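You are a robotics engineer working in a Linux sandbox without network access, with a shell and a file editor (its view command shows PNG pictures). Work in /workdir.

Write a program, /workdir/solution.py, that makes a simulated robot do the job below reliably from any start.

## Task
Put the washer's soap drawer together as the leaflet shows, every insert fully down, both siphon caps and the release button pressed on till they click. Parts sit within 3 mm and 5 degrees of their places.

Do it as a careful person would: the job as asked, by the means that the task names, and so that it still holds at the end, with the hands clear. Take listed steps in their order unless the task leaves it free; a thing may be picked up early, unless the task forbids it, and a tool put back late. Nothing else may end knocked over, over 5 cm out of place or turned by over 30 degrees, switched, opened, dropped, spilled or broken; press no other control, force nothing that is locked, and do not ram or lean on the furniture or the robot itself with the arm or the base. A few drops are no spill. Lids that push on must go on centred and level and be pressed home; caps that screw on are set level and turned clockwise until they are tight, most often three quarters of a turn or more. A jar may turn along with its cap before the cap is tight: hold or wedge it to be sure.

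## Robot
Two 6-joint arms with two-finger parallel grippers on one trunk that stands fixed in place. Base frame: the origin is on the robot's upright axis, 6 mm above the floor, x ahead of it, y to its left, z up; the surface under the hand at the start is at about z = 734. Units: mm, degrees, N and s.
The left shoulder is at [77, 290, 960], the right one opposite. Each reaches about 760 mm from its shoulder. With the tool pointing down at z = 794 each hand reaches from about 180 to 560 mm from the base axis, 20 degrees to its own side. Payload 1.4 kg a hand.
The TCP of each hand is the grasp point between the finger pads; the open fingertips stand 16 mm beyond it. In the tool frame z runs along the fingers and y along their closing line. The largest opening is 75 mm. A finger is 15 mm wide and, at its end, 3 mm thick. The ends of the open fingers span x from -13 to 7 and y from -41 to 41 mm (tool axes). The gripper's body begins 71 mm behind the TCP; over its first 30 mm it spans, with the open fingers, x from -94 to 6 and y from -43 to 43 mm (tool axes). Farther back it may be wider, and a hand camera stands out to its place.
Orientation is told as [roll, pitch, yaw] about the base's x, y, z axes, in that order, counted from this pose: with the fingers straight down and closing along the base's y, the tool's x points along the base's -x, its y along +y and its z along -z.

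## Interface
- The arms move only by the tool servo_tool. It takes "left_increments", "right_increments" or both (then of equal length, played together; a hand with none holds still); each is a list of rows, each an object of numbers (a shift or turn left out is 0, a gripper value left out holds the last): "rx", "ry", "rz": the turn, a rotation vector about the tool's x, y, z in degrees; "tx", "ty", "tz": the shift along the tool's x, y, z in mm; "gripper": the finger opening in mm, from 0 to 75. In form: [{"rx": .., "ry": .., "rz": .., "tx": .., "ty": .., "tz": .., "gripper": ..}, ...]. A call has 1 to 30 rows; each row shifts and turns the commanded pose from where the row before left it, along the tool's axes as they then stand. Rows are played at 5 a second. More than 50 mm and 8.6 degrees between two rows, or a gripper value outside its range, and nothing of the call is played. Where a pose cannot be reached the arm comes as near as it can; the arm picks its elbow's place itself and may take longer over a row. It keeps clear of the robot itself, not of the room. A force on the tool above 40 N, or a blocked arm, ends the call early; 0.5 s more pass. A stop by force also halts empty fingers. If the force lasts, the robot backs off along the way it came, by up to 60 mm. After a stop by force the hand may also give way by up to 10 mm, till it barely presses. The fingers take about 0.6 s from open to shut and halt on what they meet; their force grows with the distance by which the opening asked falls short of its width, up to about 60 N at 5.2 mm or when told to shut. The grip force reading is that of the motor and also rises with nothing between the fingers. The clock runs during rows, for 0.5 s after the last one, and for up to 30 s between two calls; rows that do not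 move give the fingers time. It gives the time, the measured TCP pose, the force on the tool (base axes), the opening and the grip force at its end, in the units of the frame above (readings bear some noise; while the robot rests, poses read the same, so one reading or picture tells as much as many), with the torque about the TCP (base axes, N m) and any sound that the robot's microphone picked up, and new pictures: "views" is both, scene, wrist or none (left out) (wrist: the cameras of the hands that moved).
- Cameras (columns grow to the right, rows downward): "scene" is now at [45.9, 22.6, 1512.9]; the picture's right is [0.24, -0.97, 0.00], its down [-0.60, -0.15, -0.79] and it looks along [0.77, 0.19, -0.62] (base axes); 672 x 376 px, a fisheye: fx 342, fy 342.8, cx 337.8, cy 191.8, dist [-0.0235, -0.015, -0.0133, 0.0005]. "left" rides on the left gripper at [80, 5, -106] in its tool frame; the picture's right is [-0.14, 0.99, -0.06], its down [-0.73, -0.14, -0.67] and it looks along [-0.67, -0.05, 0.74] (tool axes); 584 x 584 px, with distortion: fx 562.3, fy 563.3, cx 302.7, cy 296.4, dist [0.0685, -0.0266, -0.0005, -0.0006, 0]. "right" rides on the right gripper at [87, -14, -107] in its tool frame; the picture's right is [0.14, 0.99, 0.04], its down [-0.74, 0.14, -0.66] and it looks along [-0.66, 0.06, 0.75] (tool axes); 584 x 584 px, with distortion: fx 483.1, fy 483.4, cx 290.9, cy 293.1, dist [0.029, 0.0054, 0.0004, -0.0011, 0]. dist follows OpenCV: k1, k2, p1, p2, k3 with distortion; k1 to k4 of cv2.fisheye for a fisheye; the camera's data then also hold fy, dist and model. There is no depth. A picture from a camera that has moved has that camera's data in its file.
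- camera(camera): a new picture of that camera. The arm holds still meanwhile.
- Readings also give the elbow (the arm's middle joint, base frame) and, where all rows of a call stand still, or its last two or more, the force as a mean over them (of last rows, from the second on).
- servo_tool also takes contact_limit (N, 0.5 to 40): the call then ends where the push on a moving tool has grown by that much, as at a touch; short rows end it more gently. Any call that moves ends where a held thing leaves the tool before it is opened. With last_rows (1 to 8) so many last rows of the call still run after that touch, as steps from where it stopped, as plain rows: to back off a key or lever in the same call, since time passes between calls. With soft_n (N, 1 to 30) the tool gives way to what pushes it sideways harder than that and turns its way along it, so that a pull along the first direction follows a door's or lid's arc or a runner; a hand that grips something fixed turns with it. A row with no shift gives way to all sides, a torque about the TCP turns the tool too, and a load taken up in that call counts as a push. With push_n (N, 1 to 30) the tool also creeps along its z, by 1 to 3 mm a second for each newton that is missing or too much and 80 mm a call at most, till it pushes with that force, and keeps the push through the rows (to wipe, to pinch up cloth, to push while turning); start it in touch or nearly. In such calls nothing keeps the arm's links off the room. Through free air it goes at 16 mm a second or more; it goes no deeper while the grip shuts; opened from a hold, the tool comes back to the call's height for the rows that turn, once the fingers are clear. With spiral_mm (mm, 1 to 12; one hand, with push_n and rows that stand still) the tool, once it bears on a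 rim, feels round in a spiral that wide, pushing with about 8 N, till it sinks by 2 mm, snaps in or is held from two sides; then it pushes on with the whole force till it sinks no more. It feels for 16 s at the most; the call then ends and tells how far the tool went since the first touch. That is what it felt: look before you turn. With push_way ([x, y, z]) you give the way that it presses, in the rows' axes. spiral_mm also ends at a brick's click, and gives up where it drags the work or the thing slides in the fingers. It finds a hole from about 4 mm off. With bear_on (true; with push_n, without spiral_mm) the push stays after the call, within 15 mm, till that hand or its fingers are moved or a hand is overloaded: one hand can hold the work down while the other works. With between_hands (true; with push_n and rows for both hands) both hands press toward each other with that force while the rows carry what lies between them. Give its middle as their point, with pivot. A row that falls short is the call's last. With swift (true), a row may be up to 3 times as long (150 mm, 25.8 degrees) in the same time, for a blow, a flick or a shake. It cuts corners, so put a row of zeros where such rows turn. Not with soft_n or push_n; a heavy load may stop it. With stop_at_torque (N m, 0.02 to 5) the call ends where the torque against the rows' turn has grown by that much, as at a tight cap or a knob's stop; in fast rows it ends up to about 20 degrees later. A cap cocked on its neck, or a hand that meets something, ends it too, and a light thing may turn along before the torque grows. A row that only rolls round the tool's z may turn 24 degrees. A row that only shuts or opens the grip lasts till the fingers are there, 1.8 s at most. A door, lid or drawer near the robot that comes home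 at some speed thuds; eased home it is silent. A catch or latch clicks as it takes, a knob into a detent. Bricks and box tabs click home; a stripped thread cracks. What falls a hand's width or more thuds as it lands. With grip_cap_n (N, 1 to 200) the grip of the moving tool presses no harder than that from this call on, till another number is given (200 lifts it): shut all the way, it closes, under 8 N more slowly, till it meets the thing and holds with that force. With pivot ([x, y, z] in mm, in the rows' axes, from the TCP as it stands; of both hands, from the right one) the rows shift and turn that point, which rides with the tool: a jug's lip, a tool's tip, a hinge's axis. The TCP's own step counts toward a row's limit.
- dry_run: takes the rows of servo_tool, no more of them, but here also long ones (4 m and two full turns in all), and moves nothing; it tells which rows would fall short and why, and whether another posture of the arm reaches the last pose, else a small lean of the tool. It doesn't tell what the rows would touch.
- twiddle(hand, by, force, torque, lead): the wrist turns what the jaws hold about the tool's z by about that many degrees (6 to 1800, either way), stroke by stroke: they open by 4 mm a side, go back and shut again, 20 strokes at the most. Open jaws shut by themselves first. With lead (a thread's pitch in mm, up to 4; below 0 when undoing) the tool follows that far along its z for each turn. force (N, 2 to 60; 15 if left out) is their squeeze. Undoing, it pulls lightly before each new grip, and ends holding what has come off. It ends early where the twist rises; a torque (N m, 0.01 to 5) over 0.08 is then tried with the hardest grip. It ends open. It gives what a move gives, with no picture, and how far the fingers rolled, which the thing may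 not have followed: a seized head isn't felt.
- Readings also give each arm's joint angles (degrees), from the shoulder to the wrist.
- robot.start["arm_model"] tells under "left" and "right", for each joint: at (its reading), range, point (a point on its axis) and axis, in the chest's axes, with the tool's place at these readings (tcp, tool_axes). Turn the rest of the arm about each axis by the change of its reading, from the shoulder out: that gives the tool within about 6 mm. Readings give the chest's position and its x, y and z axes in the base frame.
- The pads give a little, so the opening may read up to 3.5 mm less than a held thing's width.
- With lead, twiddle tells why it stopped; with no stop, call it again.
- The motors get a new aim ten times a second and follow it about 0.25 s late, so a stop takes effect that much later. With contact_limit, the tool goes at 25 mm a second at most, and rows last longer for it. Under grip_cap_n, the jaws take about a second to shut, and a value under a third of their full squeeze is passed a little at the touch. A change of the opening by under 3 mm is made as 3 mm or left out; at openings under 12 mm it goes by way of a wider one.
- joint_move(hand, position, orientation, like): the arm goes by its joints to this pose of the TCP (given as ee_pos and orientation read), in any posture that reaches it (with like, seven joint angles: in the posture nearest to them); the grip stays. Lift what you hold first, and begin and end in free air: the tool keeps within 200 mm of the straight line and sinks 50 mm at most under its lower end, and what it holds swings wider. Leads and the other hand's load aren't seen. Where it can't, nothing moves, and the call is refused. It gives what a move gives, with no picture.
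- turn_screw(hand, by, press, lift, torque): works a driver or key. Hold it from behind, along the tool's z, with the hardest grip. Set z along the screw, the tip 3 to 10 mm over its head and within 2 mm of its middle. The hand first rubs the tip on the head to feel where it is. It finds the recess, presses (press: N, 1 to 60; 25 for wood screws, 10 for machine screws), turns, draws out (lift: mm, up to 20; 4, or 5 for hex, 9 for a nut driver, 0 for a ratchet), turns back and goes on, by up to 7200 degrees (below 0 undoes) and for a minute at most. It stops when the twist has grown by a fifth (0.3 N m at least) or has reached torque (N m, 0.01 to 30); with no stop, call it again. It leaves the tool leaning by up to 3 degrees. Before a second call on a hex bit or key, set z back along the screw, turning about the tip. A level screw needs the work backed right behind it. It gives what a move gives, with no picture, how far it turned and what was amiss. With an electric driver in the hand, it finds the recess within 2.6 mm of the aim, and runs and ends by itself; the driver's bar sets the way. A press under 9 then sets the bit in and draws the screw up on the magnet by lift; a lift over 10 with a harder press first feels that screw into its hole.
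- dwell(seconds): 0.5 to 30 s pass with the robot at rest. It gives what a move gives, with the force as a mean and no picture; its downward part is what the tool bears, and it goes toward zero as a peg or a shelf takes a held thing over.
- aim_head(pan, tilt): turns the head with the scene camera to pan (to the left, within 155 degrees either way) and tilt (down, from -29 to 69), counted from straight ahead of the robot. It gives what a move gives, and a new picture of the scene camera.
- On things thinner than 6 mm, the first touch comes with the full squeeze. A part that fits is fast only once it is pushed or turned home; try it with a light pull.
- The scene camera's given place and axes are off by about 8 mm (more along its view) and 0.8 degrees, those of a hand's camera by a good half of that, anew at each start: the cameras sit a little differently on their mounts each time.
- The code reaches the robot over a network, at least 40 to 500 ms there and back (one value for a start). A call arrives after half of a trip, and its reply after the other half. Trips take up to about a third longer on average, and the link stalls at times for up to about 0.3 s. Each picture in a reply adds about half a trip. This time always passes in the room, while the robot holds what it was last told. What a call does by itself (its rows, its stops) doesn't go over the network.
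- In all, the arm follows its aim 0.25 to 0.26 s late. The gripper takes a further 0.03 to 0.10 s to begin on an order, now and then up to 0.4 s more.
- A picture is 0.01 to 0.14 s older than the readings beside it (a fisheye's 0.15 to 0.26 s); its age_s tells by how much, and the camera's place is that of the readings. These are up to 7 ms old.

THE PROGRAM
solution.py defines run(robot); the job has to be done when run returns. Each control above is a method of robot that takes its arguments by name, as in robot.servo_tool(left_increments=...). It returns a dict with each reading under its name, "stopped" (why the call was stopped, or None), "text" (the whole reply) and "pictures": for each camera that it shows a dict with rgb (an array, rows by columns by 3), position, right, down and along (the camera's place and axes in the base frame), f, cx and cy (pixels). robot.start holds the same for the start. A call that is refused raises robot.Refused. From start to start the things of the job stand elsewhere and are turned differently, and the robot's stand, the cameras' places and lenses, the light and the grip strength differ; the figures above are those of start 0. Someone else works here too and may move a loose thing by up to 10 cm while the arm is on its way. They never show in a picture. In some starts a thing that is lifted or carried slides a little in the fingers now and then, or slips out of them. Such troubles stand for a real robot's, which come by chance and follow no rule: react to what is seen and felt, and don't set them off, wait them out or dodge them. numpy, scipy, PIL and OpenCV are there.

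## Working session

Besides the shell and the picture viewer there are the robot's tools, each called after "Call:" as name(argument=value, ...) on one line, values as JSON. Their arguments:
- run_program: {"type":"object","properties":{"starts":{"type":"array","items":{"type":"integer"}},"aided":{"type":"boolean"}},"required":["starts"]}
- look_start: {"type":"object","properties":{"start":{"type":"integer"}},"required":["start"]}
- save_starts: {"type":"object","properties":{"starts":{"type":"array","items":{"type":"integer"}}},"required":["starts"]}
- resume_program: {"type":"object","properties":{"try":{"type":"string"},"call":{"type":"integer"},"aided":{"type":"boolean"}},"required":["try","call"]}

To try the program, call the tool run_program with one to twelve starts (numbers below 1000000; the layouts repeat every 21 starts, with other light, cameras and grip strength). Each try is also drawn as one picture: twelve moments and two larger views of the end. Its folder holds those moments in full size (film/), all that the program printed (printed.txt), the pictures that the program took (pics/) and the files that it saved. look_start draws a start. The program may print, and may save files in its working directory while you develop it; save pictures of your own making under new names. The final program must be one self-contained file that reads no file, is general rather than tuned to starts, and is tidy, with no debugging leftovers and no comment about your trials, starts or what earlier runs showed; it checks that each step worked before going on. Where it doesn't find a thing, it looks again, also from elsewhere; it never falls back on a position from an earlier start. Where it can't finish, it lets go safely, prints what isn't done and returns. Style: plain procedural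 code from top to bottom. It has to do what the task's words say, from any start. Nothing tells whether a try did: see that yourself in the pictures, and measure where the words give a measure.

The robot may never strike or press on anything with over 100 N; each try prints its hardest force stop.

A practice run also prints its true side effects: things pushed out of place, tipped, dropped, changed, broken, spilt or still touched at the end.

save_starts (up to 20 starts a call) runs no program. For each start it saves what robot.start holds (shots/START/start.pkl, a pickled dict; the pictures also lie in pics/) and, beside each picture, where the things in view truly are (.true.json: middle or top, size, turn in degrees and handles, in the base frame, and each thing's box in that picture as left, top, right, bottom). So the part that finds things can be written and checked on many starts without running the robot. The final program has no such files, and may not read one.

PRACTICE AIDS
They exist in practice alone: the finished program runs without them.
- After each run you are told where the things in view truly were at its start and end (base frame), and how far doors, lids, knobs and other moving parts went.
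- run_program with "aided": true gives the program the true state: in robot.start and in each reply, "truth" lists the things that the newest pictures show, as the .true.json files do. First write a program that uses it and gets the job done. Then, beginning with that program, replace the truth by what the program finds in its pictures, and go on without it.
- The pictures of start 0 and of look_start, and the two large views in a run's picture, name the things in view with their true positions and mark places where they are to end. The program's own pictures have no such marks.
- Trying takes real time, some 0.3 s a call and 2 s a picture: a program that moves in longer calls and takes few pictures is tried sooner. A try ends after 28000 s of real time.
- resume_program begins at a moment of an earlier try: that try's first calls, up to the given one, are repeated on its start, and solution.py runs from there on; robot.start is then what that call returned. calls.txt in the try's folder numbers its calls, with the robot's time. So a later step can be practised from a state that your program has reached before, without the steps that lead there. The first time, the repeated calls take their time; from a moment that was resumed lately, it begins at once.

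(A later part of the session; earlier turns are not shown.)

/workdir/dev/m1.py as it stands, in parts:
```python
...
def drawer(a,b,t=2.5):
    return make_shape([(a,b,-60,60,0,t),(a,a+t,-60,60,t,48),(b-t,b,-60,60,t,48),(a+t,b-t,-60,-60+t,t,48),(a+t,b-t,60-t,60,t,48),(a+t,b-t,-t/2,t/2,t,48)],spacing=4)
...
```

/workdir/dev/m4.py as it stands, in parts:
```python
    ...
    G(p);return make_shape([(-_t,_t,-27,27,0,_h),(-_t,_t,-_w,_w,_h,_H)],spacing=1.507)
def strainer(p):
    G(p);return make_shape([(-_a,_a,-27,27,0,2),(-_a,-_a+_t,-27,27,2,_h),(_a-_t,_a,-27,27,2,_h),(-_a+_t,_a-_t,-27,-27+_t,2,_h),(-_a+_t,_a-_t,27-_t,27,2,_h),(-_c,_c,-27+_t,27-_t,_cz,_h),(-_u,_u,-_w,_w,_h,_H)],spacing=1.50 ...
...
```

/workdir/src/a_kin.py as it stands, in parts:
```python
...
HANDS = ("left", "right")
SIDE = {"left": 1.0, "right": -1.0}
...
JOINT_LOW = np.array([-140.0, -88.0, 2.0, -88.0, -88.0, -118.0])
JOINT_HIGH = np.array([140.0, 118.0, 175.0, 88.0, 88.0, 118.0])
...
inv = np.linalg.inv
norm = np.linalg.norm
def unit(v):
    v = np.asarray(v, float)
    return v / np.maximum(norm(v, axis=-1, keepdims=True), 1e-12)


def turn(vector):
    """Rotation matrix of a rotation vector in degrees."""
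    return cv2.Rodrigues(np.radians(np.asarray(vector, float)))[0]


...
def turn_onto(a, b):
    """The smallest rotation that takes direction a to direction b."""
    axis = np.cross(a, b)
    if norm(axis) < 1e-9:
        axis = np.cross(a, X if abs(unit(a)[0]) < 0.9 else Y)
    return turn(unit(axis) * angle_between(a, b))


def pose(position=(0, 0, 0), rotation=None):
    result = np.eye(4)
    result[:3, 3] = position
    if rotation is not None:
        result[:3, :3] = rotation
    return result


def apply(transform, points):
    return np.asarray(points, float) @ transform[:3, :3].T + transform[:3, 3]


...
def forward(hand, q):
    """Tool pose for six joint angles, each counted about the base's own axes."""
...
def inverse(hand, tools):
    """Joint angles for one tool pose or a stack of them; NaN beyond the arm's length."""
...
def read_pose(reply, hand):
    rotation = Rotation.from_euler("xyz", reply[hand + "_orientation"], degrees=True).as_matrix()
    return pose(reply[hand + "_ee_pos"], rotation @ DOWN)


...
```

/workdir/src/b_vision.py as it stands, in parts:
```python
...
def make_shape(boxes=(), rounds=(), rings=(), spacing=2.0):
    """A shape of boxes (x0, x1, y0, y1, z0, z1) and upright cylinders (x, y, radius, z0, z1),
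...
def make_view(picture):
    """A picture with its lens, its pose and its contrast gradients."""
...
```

View /tmp/m.png

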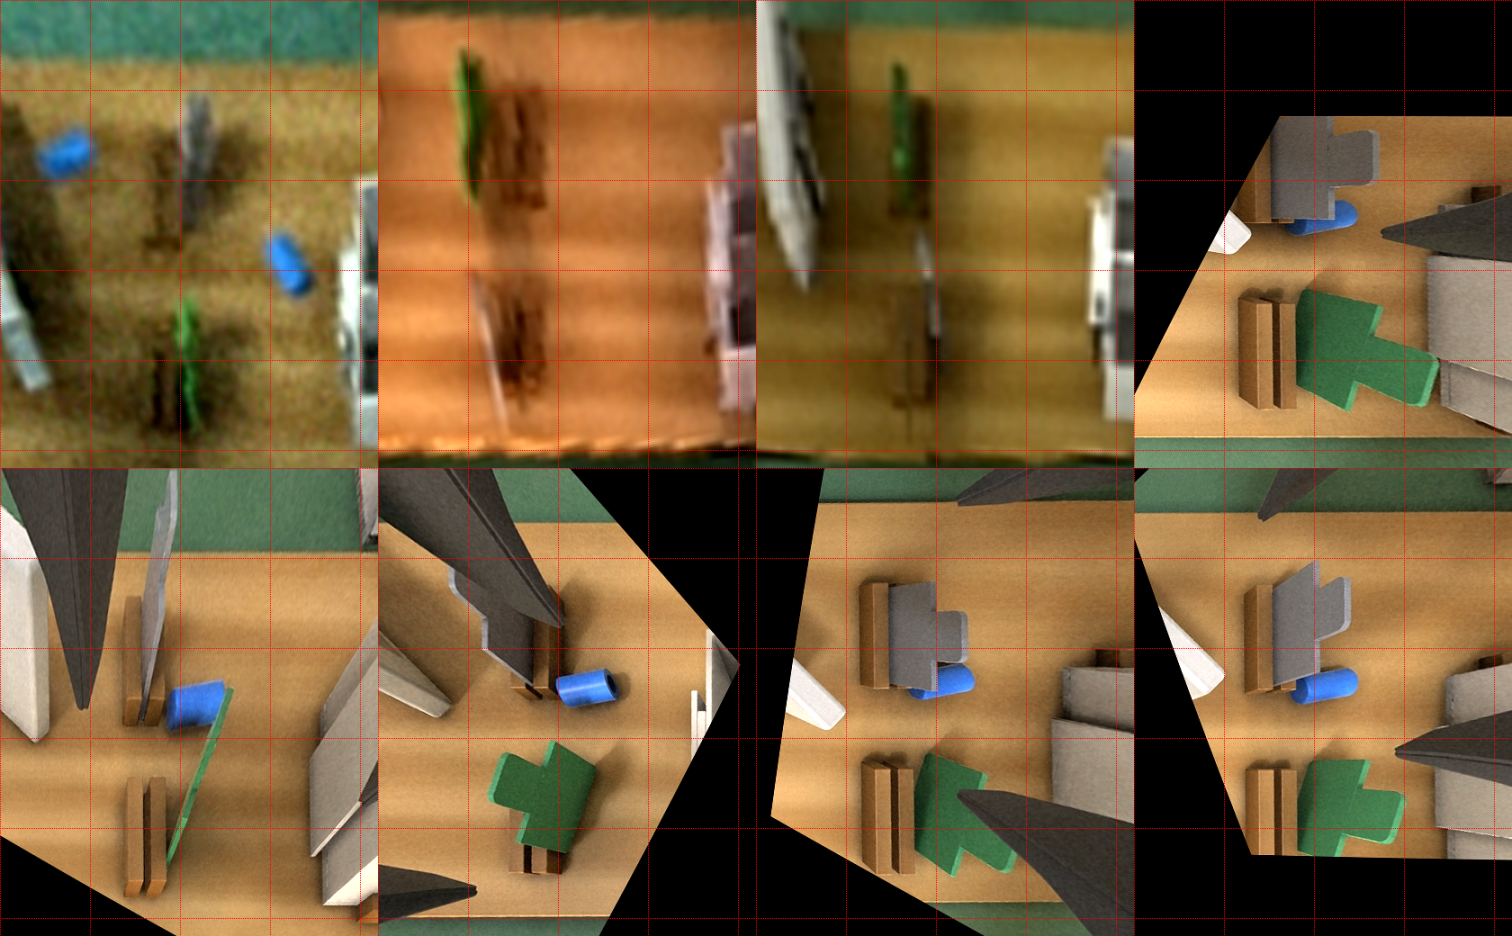

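```bash
cd /workdir && cat > src/c_things.py <<'E'
# ---------------------------------------------------------------------------
# The drawer and its parts. The drawer's frame has its origin under the middle
# of the body, x towards the button's tab and y towards the lane with the tubes.
# A part's frame lies in the middle of its underside, with the drawer's axes
# when the part is in its place.
# ---------------------------------------------------------------------------
def mirrored(boxes):
    return list(boxes) + [(x0, x1, -y1, -y0, z0, z1) for x0, x1, y0, y1, z0, z1 in boxes]


def rib_pair(x, lane):
    return [(x - 1.5, x + 1.5, *sorted((lane * y, lane * (y + 4))), 3, 44) for y in (1.5, 53)]


LANE = 29.25
BOARD_THICKNESS = 12.0
DRAWER_BOXES = ([(-110, 110, -60, 60, 0, 3), (-110, -107, -60, 60, 3, 48), (107, 110, -60, 60, 3, 48),
                 (-107, 107, -1.5, 1.5, 3, 48), (-114.1, -110, -20, 20, 0, 48), (-117.1, -114.1, -30, 30, 0, 48),
                 (110, 140, -12, 12, 30, 36), (11.6, 107, 1.5, 5.5, 38, 41.5), (11.6, 107, 53, 57, 38, 41.5)]
                + mirrored([(-107, 107, 57, 60, 3, 48)]) + rib_pair(-3.5, 1) + rib_pair(3.5, 1)
                + rib_pair(-28.5, -1) + rib_pair(-21.5, -1) + rib_pair(60.6, -1))
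DRAWER_ROUNDS = [(-58, LANE, 9, 3, 7), (-58, LANE, 4.5, 7, 29), (65, LANE, 9, 3, 7), (65, LANE, 4.5, 7, 29),
                 (128, 0, 4, 36, 45)]
BLOCKS = mirrored([(-90, -50, 60.6, 70.6, 0, 12), (50, 90, 60.6, 70.6, 0, 12), (110.6, 120.6, 25, 50, 0, 12)])
RACKS = [(x, x + 8, y - 30, y + 30, 0, 14) for x in (-230, -218) for y in (-25, 80)]
BOARD_BOX = (-350, 350, -80, 160, -BOARD_THICKNESS, 0)

DRAWER = make_shape(DRAWER_BOXES + BLOCKS, DRAWER_ROUNDS, spacing=2.5)
STATION = make_shape(DRAWER_BOXES + BLOCKS + RACKS + [BOARD_BOX], DRAWER_ROUNDS, spacing=3.5)
FIXTURES = make_shape(BLOCKS + RACKS, spacing=20)
GROUND = make_shape([BOARD_BOX, (-900, 900, -600, 600, -300, -BOARD_THICKNESS)], spacing=300)
LEAFLET = make_shape([(-210, 210, 0, 3, 0, 297)], spacing=8)

CAP = make_shape(rounds=[(0, 0, 8, 0, 28)], rings=[(4.75, 0)], spacing=1.2)
BUTTON = make_shape(rounds=[(0, 0, 10, 0, 14)], rings=[(4.3, 0)], spacing=1.2)
PLATE = make_shape([(-1.5, 1.5, -27.25, 27.25, 0, 38), (-1.5, 1.5, -12, 12, 38, 62)], spacing=1.5)
STRAINER = make_shape([(-21.8, 21.8, -27.25, 27.25, 0, 2), (-21.8, -18.8, -27.25, 27.25, 2, 36),
                       (18.8, 21.8, -27.25, 27.25, 2, 36), (-2, 2, -24.25, 24.25, 32, 36), (-2, 2, -12, 12, 36, 62)]
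                      + mirrored([(-18.8, 18.8, 24.25, 27.25, 2, 36)]))
GRILLE = make_shape([(-16, 16, -6, 6, 5, 23)] + mirrored([(-50.5, 50.5, 19, 27.25, 0, 5)])
                    + [(x0, x1, -19, 19, 0, 5) for x0, x1 in
                       ((-50.5, -44), (-40, -36), (-32, -28), (-24, 24), (28, 32), (36, 40), (44, 50.5))])
PANEL = make_shape([(-14, 0, -75, 75, 0, 66), (0, 7, -35, 35, 48, 53)]
                   + mirrored([(0, 7, 30.8, 35, 0, 48), (4, 7, 22, 30.8, 0, 48)]))

HALF_TURNS = [pose(rotation=turn(Z * a)) for a in (0, 180)]
ALL_TURNS = [pose(rotation=turn(Z * a)) for a in range(0, 360, 15)]
UPRIGHT, ON_SIDE, UPSIDE_DOWN = np.eye(3), turn(Y * 90), turn(Y * 180)

# alike: turns that leave the part the same. rests: how it can lie on the table.
# grips: (point, closing direction, width, reluctance) of the ways to take it.
KINDS = {
    "cap": {"shape": CAP, "alike": ALL_TURNS, "rests": [ON_SIDE, UPRIGHT, UPSIDE_DOWN],
            "grips": [((0, 0, 19), Y, 16, 0), ((0, 0, 11), Y, 16, 0.6), ((0, 0, 14), Z, 28, 1.5)]},
    "button": {"shape": BUTTON, "alike": ALL_TURNS, "rests": [UPRIGHT, ON_SIDE, UPSIDE_DOWN],
               "grips": [((0, 0, 8.5), Y, 20, 0), ((0, 0, 5.5), Y, 20, 0.3), ((0, 0, 7), Z, 14, 1.5)]},
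    "divider": {"shape": PLATE, "alike": HALF_TURNS, "rests": [UPRIGHT, ON_SIDE],
                "grips": [((0, 0, 51), X, 3, 0), ((0, 0, 52), Y, 24, 4)]},
    "grille": {"shape": GRILLE, "alike": HALF_TURNS, "rests": [UPRIGHT],
               "grips": [((0, 0, 16), Y, 12, 0), ((0, 0, 16), X, 32, 1)]},
    "strainer": {"shape": STRAINER, "alike": HALF_TURNS, "rests": [UPRIGHT, ON_SIDE, turn(X * 90)],
                 "grips": [((0, 0, 51), X, 4, 0), ((0, 0, 52), Y, 24, 4)]},
    "panel": {"shape": PANEL, "alike": HALF_TURNS[:1], "rests": [UPRIGHT, ON_SIDE, turn(Y * -90)],
              "grips": [((-7, 0, 61), X, 14, 0), ((-7, 52, 54), X, 14, 2), ((-7, -52, 54), X, 14, 2)]},
}
KINDS["gate"] = dict(KINDS["divider"])

# The leaflet's steps in their order: the part, its seat in the drawer,
# and the height at which its underside first meets the drawer.
STEPS = [
    {"name": "first siphon cap", "kind": "cap", "seat": (-58, LANE, 7), "mouth": 29.5},
    {"name": "second siphon cap", "kind": "cap", "seat": (65, LANE, 7), "mouth": 29.5},
    {"name": "divider", "kind": "divider", "seat": (0, LANE, 3), "mouth": 48},
    {"name": "grille", "kind": "grille", "seat": (56, LANE, 41.5), "mouth": 48},
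    {"name": "liquid gate", "kind": "gate", "seat": (-25, -LANE, 3), "mouth": 48},
    {"name": "strainer", "kind": "strainer", "seat": (84.5, -LANE, 3), "mouth": 48},
    {"name": "release button", "kind": "button", "seat": (128, 0, 36), "mouth": 45.5},
    {"name": "front panel", "kind": "panel", "seat": (-117.5, 0, 0), "mouth": 48},
]


E
cat > src/d_plan.py <<'E'
# ---------------------------------------------------------------------------
# Planning: the room that an arm needs, and which grips lead to a part's place
# ---------------------------------------------------------------------------
PINCH = np.array([0.5, 0.0, 9.5])
WIDE_OPEN = 75.0
FINGER_BALLS = np.array([(x, r, z, r) for z, r, row in (
    (14, 2, (4.5, -0.5, -5.5)), (8, 2.7, (4, -3.5, -11)), (1, 3.3, (3, -4, -11, -18)), (-7, 4.2, (2, -7, -15, -23)),
    (-17, 6, (0, -10, -20, -30)), (-29, 8.5, (-2, -14, -26, -38)), (-45, 12, (-6, -26, -48)),
    (-58, 13, (-7, -32, -60, -82))) for x in row])
HAND_BALLS = np.array([(x, y, -82, 17) for x in (-10, -44, -78) for y in (-31, 0, 31)]
                      + [(-44, 0, -118, 33), (-44, 0, -166, 48), (20, 0, -115, 12), (50, 0, -115, 12)])
TRUNK = make_shape([(-150, 125, -370, 370, 0, 1010)], spacing=300)
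GRIP_ANGLES = np.arange(0, 360, 5)
REGRIP_COST = {"cap": 3, "button": 3, "grille": 3, "strainer": 3, "panel": 6, "divider": 10, "gate": 10}

ARMS = {hand: {} for hand in HANDS}
WORLD = {"parts": [], "views": [], "sightings": []}


def hand_balls(hand, gap):
    """Balls (x, y, z, radius) that fill a hand, in its tool frame, the fingertips first."""
    fingers = FINGER_BALLS + (0, gap / 2, 0, 0)
    both = np.stack([fingers, fingers * (1, -1, 1, 1)], 1).reshape(-1, 4)
    return np.vstack([both, HAND_BALLS, np.r_[apply(ARMS[hand]["mount"], (0, 0, -8)), 21]])


def placed_balls(tools, balls):
    centres = balls[..., :3] @ np.swapaxes(tools[..., :3, :3], -1, -2) + tools[..., None, :3, 3]
    return np.concatenate([centres, np.broadcast_to(balls[..., 3:], centres.shape[:-1] + (1,))], -1)


def arm_balls(hand, q, gap=WIDE_OPEN):
    """Balls that fill a whole arm with what it holds, in the base frame."""
    heading = turn(Z * q[0])
    shoulder = np.array([60, 300 * SIDE[hand], 960]) + heading @ (20, 0, 0)
    elbow = shoulder + heading @ turn(Y * q[1]) @ (0, 0, 264)
    wrist = elbow + heading @ turn(Y * (q[1] + q[2] - 90)) @ (245, 0, 60)
    balls = hand_balls(hand, gap)
    held = ARMS[hand].get("held")
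    if held:
        points = KINDS[held["kind"]]["shape"]["points"]
        points = apply(held["in_hand"], points[::len(points) // 40 + 1])
        balls = np.vstack([balls, np.c_[points, np.ones(len(points))]])
    return np.vstack([placed_balls(forward(hand, q), balls), np.c_[np.linspace(wrist, elbow, 6), np.full(6, 48)]])


def box_distance(boxes, points):
    beyond = np.maximum(boxes[:, ::2] - points[..., None, :], points[..., None, :] - boxes[:, 1::2])
    return (norm(np.maximum(beyond, 0), axis=-1) + np.minimum(beyond.max(-1), 0)).min(-1)


def clearances(balls, obstacles):
    """The free space round each ball, counted up to 40 mm. Obstacles are pairs of shape and pose."""
    free = np.full(balls.shape[:-1], 40.0)
    for shape, place in obstacles:
        boxes = np.vstack([shape["boxes"]] + [(x - r, x + r, y - r, y + r, a, b) for x, y, r, a, b in shape["rounds"]])
        corners = apply(place, shape["points"])
        reach = balls[..., 3:] + 40
        near = ((balls[..., :3] + reach > corners.min(0)) & (balls[..., :3] - reach < corners.max(0))).all(-1)
        distance = box_distance(boxes, apply(inv(place), balls[near][:, :3])) - balls[near][:, 3]
        free[near] = np.minimum(free[near], distance)
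    return free


def ball_gap(some, others):
    return (norm(some[:, None, :3] - others[:, :3], axis=-1) - some[:, None, 3] - others[:, 3]).min()


def obstacles_besides(part=None):
    """All that stands about, except the given part and what the hands hold."""
    return ([(DRAWER, WORLD["drawer"]), (FIXTURES, WORLD["board"]), (LEAFLET, WORLD["leaflet"]), (TRUNK, np.eye(4))]
            + [(KINDS[other["kind"]]["shape"], other["pose"]) for other in WORLD["parts"]
               if other is not part and other["pose"] is not None])


def ground_height(points):
    local = apply(inv(WORLD["board"]), points)[..., :2]
    on_board = ((local > BOARD_BOX[0:4:2]) & (local < BOARD_BOX[1:4:2])).all(-1)
    return WORLD["board"][2, 3] - BOARD_THICKNESS * ~on_board


def resting(shape, point, rotation):
    """The pose of a shape that rests on the ground with its middle over the point."""
    points = shape["points"] @ rotation.T
    position = point - (points.min(0) + points.max(0)) / 2
    position[2] = ground_height(point) - points[:, 2].min()
    return pose(position, rotation)


def posture_cost(hand, tools):
    """How awkward tool poses are for an arm; infinite where it cannot take them."""
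    q = np.nan_to_num(inverse(hand, tools), nan=999.0)
    room = np.minimum(q - ARMS[hand]["offsets"] - JOINT_LOW, JOINT_HIGH - q + ARMS[hand]["offsets"]).min(-1)
    bend = np.minimum(q[..., 2], q[..., 2] - ARMS[hand]["offsets"][2])
    cost = ((np.maximum(12 - room, 0) / 6) ** 2 + (np.maximum(55 - bend, 0) / 15) ** 2
            + (q[..., 4] / 60) ** 2 + (np.maximum(q[..., 2] - 125, 0) / 15) ** 2)
    return np.where((room > 3) & (bend > 28), cost, np.inf)


def grip_table(hand, kind):
    """All grips of a kind of part: tool poses in the part's frame, their widths and their costs."""
    tables = KINDS[kind].setdefault("tables", {})
    if hand not in tables:
        tools, widths, costs = [], [], []
        for point, closing, width, reluctance in KINDS[kind]["grips"]:
            for y in (closing, -closing):
                for angle in GRIP_ANGLES:
                    z = turn(y * angle) @ (X if closing[2] else -Z)
                    tools.append(pose(point, np.array([np.cross(y, z), y, z]).T) @ pose(-PINCH))
                    widths.append(width)
                    costs.append(reluctance)
        balls = placed_balls(np.array(tools), np.array([hand_balls(hand, width + 3) for width in widths]))
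        free = clearances(balls, [(KINDS[kind]["shape"], np.eye(4))]).min(-1)
        tables[hand] = np.array(tools), np.array(widths, float), np.where(free > 1, costs, np.inf)
    return tables[hand]


def room_cost(hand, tools, gaps, obstacles):
    """How cramped tool poses are; infinite where the hand would touch something. Fingertips may touch the ground."""
    shapes = {gap: hand_balls(hand, gap) for gap in set(gaps)}
    balls = placed_balls(tools, np.array([shapes[gap] for gap in gaps]))
    above = clearances(balls, [(GROUND, WORLD["board"])]) + 8 * (np.arange(balls.shape[1]) < 20)
    free = np.minimum(clearances(balls, obstacles), above).min(-1)
    return np.where(free > 1.5, (np.maximum(8 - free, 0) / 3) ** 2 + np.maximum(25 - free, 0) / 50, np.inf)


def grip_costs(hand, kind, places, obstacles, rise, spare, tilt_weight):
    """Costs (places by grips) of holding a part at these places, coming from so high above
    with the fingers so much wider than the part."""
    grips, widths, own_costs = grip_table(hand, kind)
    tools = np.asarray(places)[:, None] @ grips
    tilt = np.degrees(np.arccos(np.clip(-tools[..., 2, 2], -1, 1)))
    cost = own_costs + tilt_weight * (tilt / 30) ** 2 + 8 * tools[..., 2, 1] ** 2
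    cost[(tilt > 62) | (np.abs(tools[..., 2, 1]) > 0.6)] = np.inf
    for height in (0, rise):
        live = np.isfinite(cost)
        cost[live] += 0.5 * posture_cost(hand, pose(Z * height) @ tools[live])
    live = np.isfinite(cost)
    if live.any():
        gaps = np.minimum(np.broadcast_to(widths, cost.shape)[live] + spare, WIDE_OPEN)
        cost[live] += room_cost(hand, tools[live], gaps, obstacles)
    return cost


def free_spots(part):
    """A few level places with room round them, for setting a part down."""
    size = np.ptp(KINDS[part["kind"]]["shape"]["points"], axis=0)
    radius = norm(size[:2]) / 2 + 18
    points = np.array([(x, y, 0.0) for x in range(290, 580, 20) for y in range(-400, 401, 20)])
    points[:, 2] = ground_height(points)
    level = np.ptp([ground_height(points + radius * way[:3, 0]) for way in ALL_TURNS], axis=0) < 1
    free = clearances(np.c_[points + 10 * Z, np.full(len(points), radius + 30)], obstacles_besides(part))
    merit = 3 * free - 1000 * ((free < -20) | ~level)
    wanted = ((330, 0), (340, -130), (340, 130))
    return points[sorted({np.argmax(merit - norm(points[:, :2] - spot, axis=1)) for spot in wanted})]


def levelled(kind, place):
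    """A round part's pose, spun about its axis till its y is level."""
    if KINDS[kind]["alike"] is not ALL_TURNS:
        return place
    return place @ pose(rotation=turn(Z * np.degrees(np.arctan2(place[2, 1], place[2, 0]))))


def plan_move(part, step):
    """The first move on the cheapest way of a part to its seat: the hand, the grip, the fingers' opening,
    the part's pose for that grip and, if it has to be taken anew, where to set it down. None if there is no way."""
    kind, obstacles = part["kind"], obstacles_besides(part)
    alike = np.array(KINDS[kind]["alike"])
    starts, seats = levelled(kind, part["pose"]) @ alike, WORLD["drawer"] @ pose(step["seat"]) @ alike
    spares = np.array([26, 18, 12, 8])
    taking = np.array([[grip_costs(hand, kind, starts, obstacles, 30, spare, 0.3) + (14 / spare) ** 2 - 0.29
                        for spare in spares] for hand in HANDS])
    rise = step["mouth"] - step["seat"][2] + 12
    seating = np.array([grip_costs(hand, kind, seats, obstacles, rise, 7, 1.5) for hand in HANDS])
    onward, targets = seating.min(1), seats[seating.argmin(1)]
    final = np.ones(onward.shape, bool)
    if (taking.min((1, 2)) + onward).min() > REGRIP_COST[kind] + 1:
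        stout = len(alike) > 2
        rests = KINDS[kind]["rests"] if stout else [UPRIGHT]
        stops = [resting(KINDS[kind]["shape"], spot, yaw[:3, :3] @ rest) @ (alike if abs(rest[2, 2]) > 0.9 else HALF_TURNS)
                 for spot in free_spots(part) for rest in rests
                 for yaw in (ALL_TURNS[:24 // len(alike)] if abs(rest[2, 2]) > 0.9 else ALL_TURNS)]
        places, stop_of = np.vstack(stops), np.repeat(np.arange(len(stops)), [len(stop) for stop in stops])
        picking = np.array([grip_costs(hand, kind, places, obstacles, 30, 20, 0.3) for hand in HANDS])
        # A stout part rights itself when it is let go leaning a little.
        leans = np.arange(-2, 3) if stout else np.zeros(1, int)
        by_angle = picking.reshape(picking.shape[:2] + (-1, len(GRIP_ANGLES)))
        putting = np.array([np.roll(by_angle, -lean, -1).reshape(picking.shape) + 0.25 * lean ** 2 for lean in leans])
        grips = grip_table("left", kind)[0]
        neighbours = np.arange(len(grips)).reshape(-1, len(GRIP_ANGLES))
        neighbours = np.array([np.roll(neighbours, -lean, -1).ravel() for lean in leans])
        for _ in range(4):
            from_stop = np.full(len(stops), np.inf)
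            np.minimum.at(from_stop, stop_of, (picking + onward[:, None]).min((0, 2)))
            by_stop = putting.min(0) + from_stop[stop_of][:, None] + REGRIP_COST[kind]
            for h, g in np.argwhere(by_stop.min(1) < onward - 1e-6):
                best = by_stop[h, :, g].argmin()
                leaning = grips[neighbours[putting[:, h, best, g].argmin(), g]]
                onward[h, g], targets[h, g], final[h, g] = by_stop[h, best, g], places[best] @ leaning @ inv(grips[g]), False
    total = taking + onward[:, None, None]
    h, spare, start, g = np.unravel_index(total.argmin(), total.shape)
    if not np.isfinite(total.min()):
        return None
    grips, widths, _ = grip_table(HANDS[h], kind)
    return {"hand": HANDS[h], "grip": grips[g], "width": widths[g], "opening": min(widths[g] + spares[spare], WIDE_OPEN),
            "start": starts[start], "target": targets[h, g], "final": final[h, g], "cost": total.min()}


E
cat > dev/p1.py <<'E'
exec(open('/workdir/dev/v.py').read())
NAME={'cap':'blue siphon cap','button':'orange release button','divider':'grey divider','gate':'green liquid gate','grille':'blue grille','strainer':'yellow strainer','panel':'front panel'}
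def tpose(t,kind):
    S=KINDS[kind]['shape'];R=turn(Z*t['yaw'])@turn(Y*(t['tilt'] if t['tilt']>80 else 0))
    return pose(t['centre'],R)@pose(-(S['points'].min(0)+S['points'].max(0))/2)
def tl(T): return '%+3.0f'%(np.degrees(np.arcsin(T[2,0])))
def setup(s):
    T=[t for c in ['scene','left','right'] for t in json.load(open(f'shots/{s}/pics/000_{c}.true.json'))['things']]
    T=list({tuple(t['centre']):t for t in T}.values());d=[t for t in T if t['name']=='soap drawer']
    if not d: return
    D=pose(d[0]['centre'],turn(Z*d[0]['yaw']))@pose((-11.5,0,-24));WORLD.update(drawer=D,board=D,leaflet=D@pose((100,230,-12),turn(X*-25)))
    WORLD['parts']=[{'kind':k,'pose':tpose(t,k)} for k in NAME for t in T if t['name']==NAME[k]]
    st=pickle.load(open(f'shots/{s}/start.pkl','rb'))
    for h in HANDS: ARMS[h].update(offsets=np.zeros(6),mount=inv(read_pose(st,h))@make_view(st['pictures'][h])['pose'])
    return 1
if __name__=='__main__':
  for s in map(int,sys.argv[1:]):
    if not setup(s): continue
    print('==',s)
    for step in STEPS:
        ps=[p for p in WORLD['parts'] if p['kind']==step['kind'] and 'done' not in p]
        if not ps: continue
        p=ps[0];out=[];t=time.time()
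        for k in range(5):
            m=plan_move(p,step)
            if m is None: out.append('NONE');break
            out.append('%s c%.1f w%d o%d %s>%s e%.0f'%(m['hand'][0],m['cost'],m['width'],m['opening'],tl(m['start']@m['grip']),tl(m['target']@m['grip']),inverse(m['hand'],m['target']@m['grip'])[2]))
            P=m['target']
            if not m['final']:
                zt=P[:3,2];zt=np.sign(zt[2])*Z if abs(zt[2])>.7 else unit(zt*(1,1,0));S=KINDS[p['kind']]['shape']
                P=resting(S,apply(P,S['points'].mean(0)),turn_onto(P[:3,2],zt)@P[:3,:3])
            p['pose']=P
            if m['final']:break
        p['done']=1;p['pose']=WORLD['drawer']@pose(step['seat']);print('  ',step['kind'],' | '.join(out),'%.1fs'%(time.time()-t))
E
timeout 550 python dev/p1.py 0 3 4 7 8 9 10 17
```

```text
== 0
   cap l c12.6 w16 o34  +5> +5 e128 | r c7.3 w16 o42 -45>+35 e96 | l c1.4 w16 o42 -20>-20 e81 11.1s
   cap r c11.3 w16 o42 -10>-10 e61 | r c7.6 w16 o42 -45>+35 e77 | r c1.8 w16 o42 -20>-20 e82 10.6s
   divider l c1.0 w3 o29 -20>-20 e62 0.1s
   grille r c0.6 w12 o38 -10>-10 e58 0.1s
   gate l c0.3 w3 o29  -5> -5 e67 0.1s
   strainer r c0.2 w4 o30  +0> +0 e72 0.1s
   button r c3.2 w20 o46  +0> +0 e89 0.9s
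   panel NONE 0.2s
== 3
   cap r c11.9 w16 o42 -25>-25 e128 | l c7.1 w16 o42 -45>+35 e92 | l c1.4 w16 o42  -0> +0 e56 8.9s
   cap r c9.2 w16 o42 -45>+35 e68 | r c1.8 w16 o42 -20>-20 e75 4.7s
   divider l c0.7 w3 o29 -15>-15 e59 0.1s
   grille r c0.9 w12 o38 -15>-15 e56 0.0s
   gate l c0.3 w3 o29  -5> -5 e72 0.1s
   strainer r c0.2 w4 o30  +0> +0 e65 0.1s
   button r c3.2 w20 o46  +0> +0 e86 0.7s
   panel NONE 0.1s
== 4
   cap l c10.9 w16 o34 -48>+35 e80 | l c1.5 w16 o42 -20>-20 e58 4.2s
   cap r c18.9 w16 o42 -45>+35 e100 | r c8.7 w16 o34 +30>-50 e118 | r c1.8 w16 o42 -20>-20 e76 8.4s
   divider l c2.4 w3 o29 -30>-30 e61 0.1s
   grille r c0.7 w12 o38 -10>-10 e51 0.0s
   gate l c1.0 w3 o29 -20>-20 e73 0.0s
   strainer r c0.2 w4 o30  +0> +0 e67 0.0s
   button l c12.3 w20 o46 -46>+30 e76 | r c3.5 w20 o46  -5> -5 e78 4.9s
   panel l c8.5 w14 o40  +0> +0 e107 | l c2.5 w14 o40  -5> -5 e47 0.3s
== 7
   cap r c10.7 w16 o34 -46>+35 e82 | r c1.5 w16 o42 -20>-20 e71 3.9s
   cap r c7.4 w16 o34 -49>+35 e82 | r c1.9 w16 o42 -20>-20 e91 4.3s
   divider r c4.4 w3 o29 -45>-45 e113 0.0s
   grille r c0.6 w12 o38 -10>-10 e70 0.0s
   gate r c4.4 w3 o15 -30>-30 e107 0.1s
   strainer r c0.2 w4 o30  +0> +0 e80 0.0s
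   button r c3.2 w20 o46  +0> +0 e90 0.6s
   panel NONE 0.3s
== 8
   cap r c20.1 w16 o28 -39>-35 e120 | l c7.2 w16 o42 -45>+35 e74 | r c1.4 w16 o42 -20>-20 e65 5.5s
   divider r c2.1 w3 o29 -30>-30 e90 0.0s
   grille r c2.5 w12 o38 -30>-30 e69 0.0s
   gate l c5.4 w3 o29 -45>-45 e46 0.0s
   strainer r c0.2 w4 o30  +0> +0 e71 0.0s
   button r c3.2 w20 o46  +0> +0 e82 0.6s
   panel NONE 0.3s
== 9
   cap r c11.5 w16 o42 -20>-20 e130 | l c7.3 w16 o42 -45>+35 e86 | r c1.4 w16 o42 -20>-20 e85 8.0s
   divider r c2.6 w3 o29 -30>-30 e106 0.1s
   grille r c0.4 w12 o38  -5> -5 e82 0.0s
   gate l c2.9 w3 o29 -35>-35 e57 0.0s
   strainer r c0.2 w4 o30  +0> +0 e92 0.1s
   button r c3.2 w20 o46  +0> +0 e101 0.6s
   panel l c8.6 w14 o40  -5> -5 e100 | r c2.6 w14 o40  -5> -5 e48 0.2s
== 10
   cap l c12.7 w16 o42 -19>-20 e119 | r c7.2 w16 o42 -45>+35 e79 | l c1.4 w16 o42 -20>-20 e61 10.2s
   cap r c8.2 w16 o42 -49>+35 e68 | r c1.8 w16 o42 -20>-20 e94 5.4s
   divider l c2.1 w3 o29 -30>-30 e60 0.0s
   grille r c0.6 w12 o38 -10>-10 e75 0.0s
   gate l c0.7 w3 o29 -15>-15 e64 0.1s
   strainer r c0.2 w4 o30  +0> +0 e86 0.1s
   button l c18.0 w20 o46 -45>+35 e76 | l c10.7 w20 o38 +35>-45 e97 | r c3.2 w20 o46  +0> +0 e102 10.6s
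   panel l c7.0 w14 o40  +0> +0 e125 | l c1.1 w14 o40  -5> -5 e56 0.2s
== 17
   cap l c13.7 w16 o34  -5> -5 e127 | r c7.6 w16 o42 -45>+35 e76 | r c1.9 w16 o42 -20>-20 e48 7.0s
   cap l c11.3 w16 o42 -15>-15 e62 | l c7.5 w16 o42 -45>+35 e83 | r c1.8 w16 o42 -20>-20 e73 7.5s
   divider r c2.6 w3 o29 -30>-30 e80 0.1s
   grille r c1.7 w12 o38 -20>-20 e51 0.0s
   gate l c2.2 w3 o29 -25>-25 e50 0.1s
   strainer r c0.3 w4 o30  -5> -5 e69 0.0s
   button r c3.2 w20 o46  +0> +0 e72 0.5s
   panel NONE 0.3s
```

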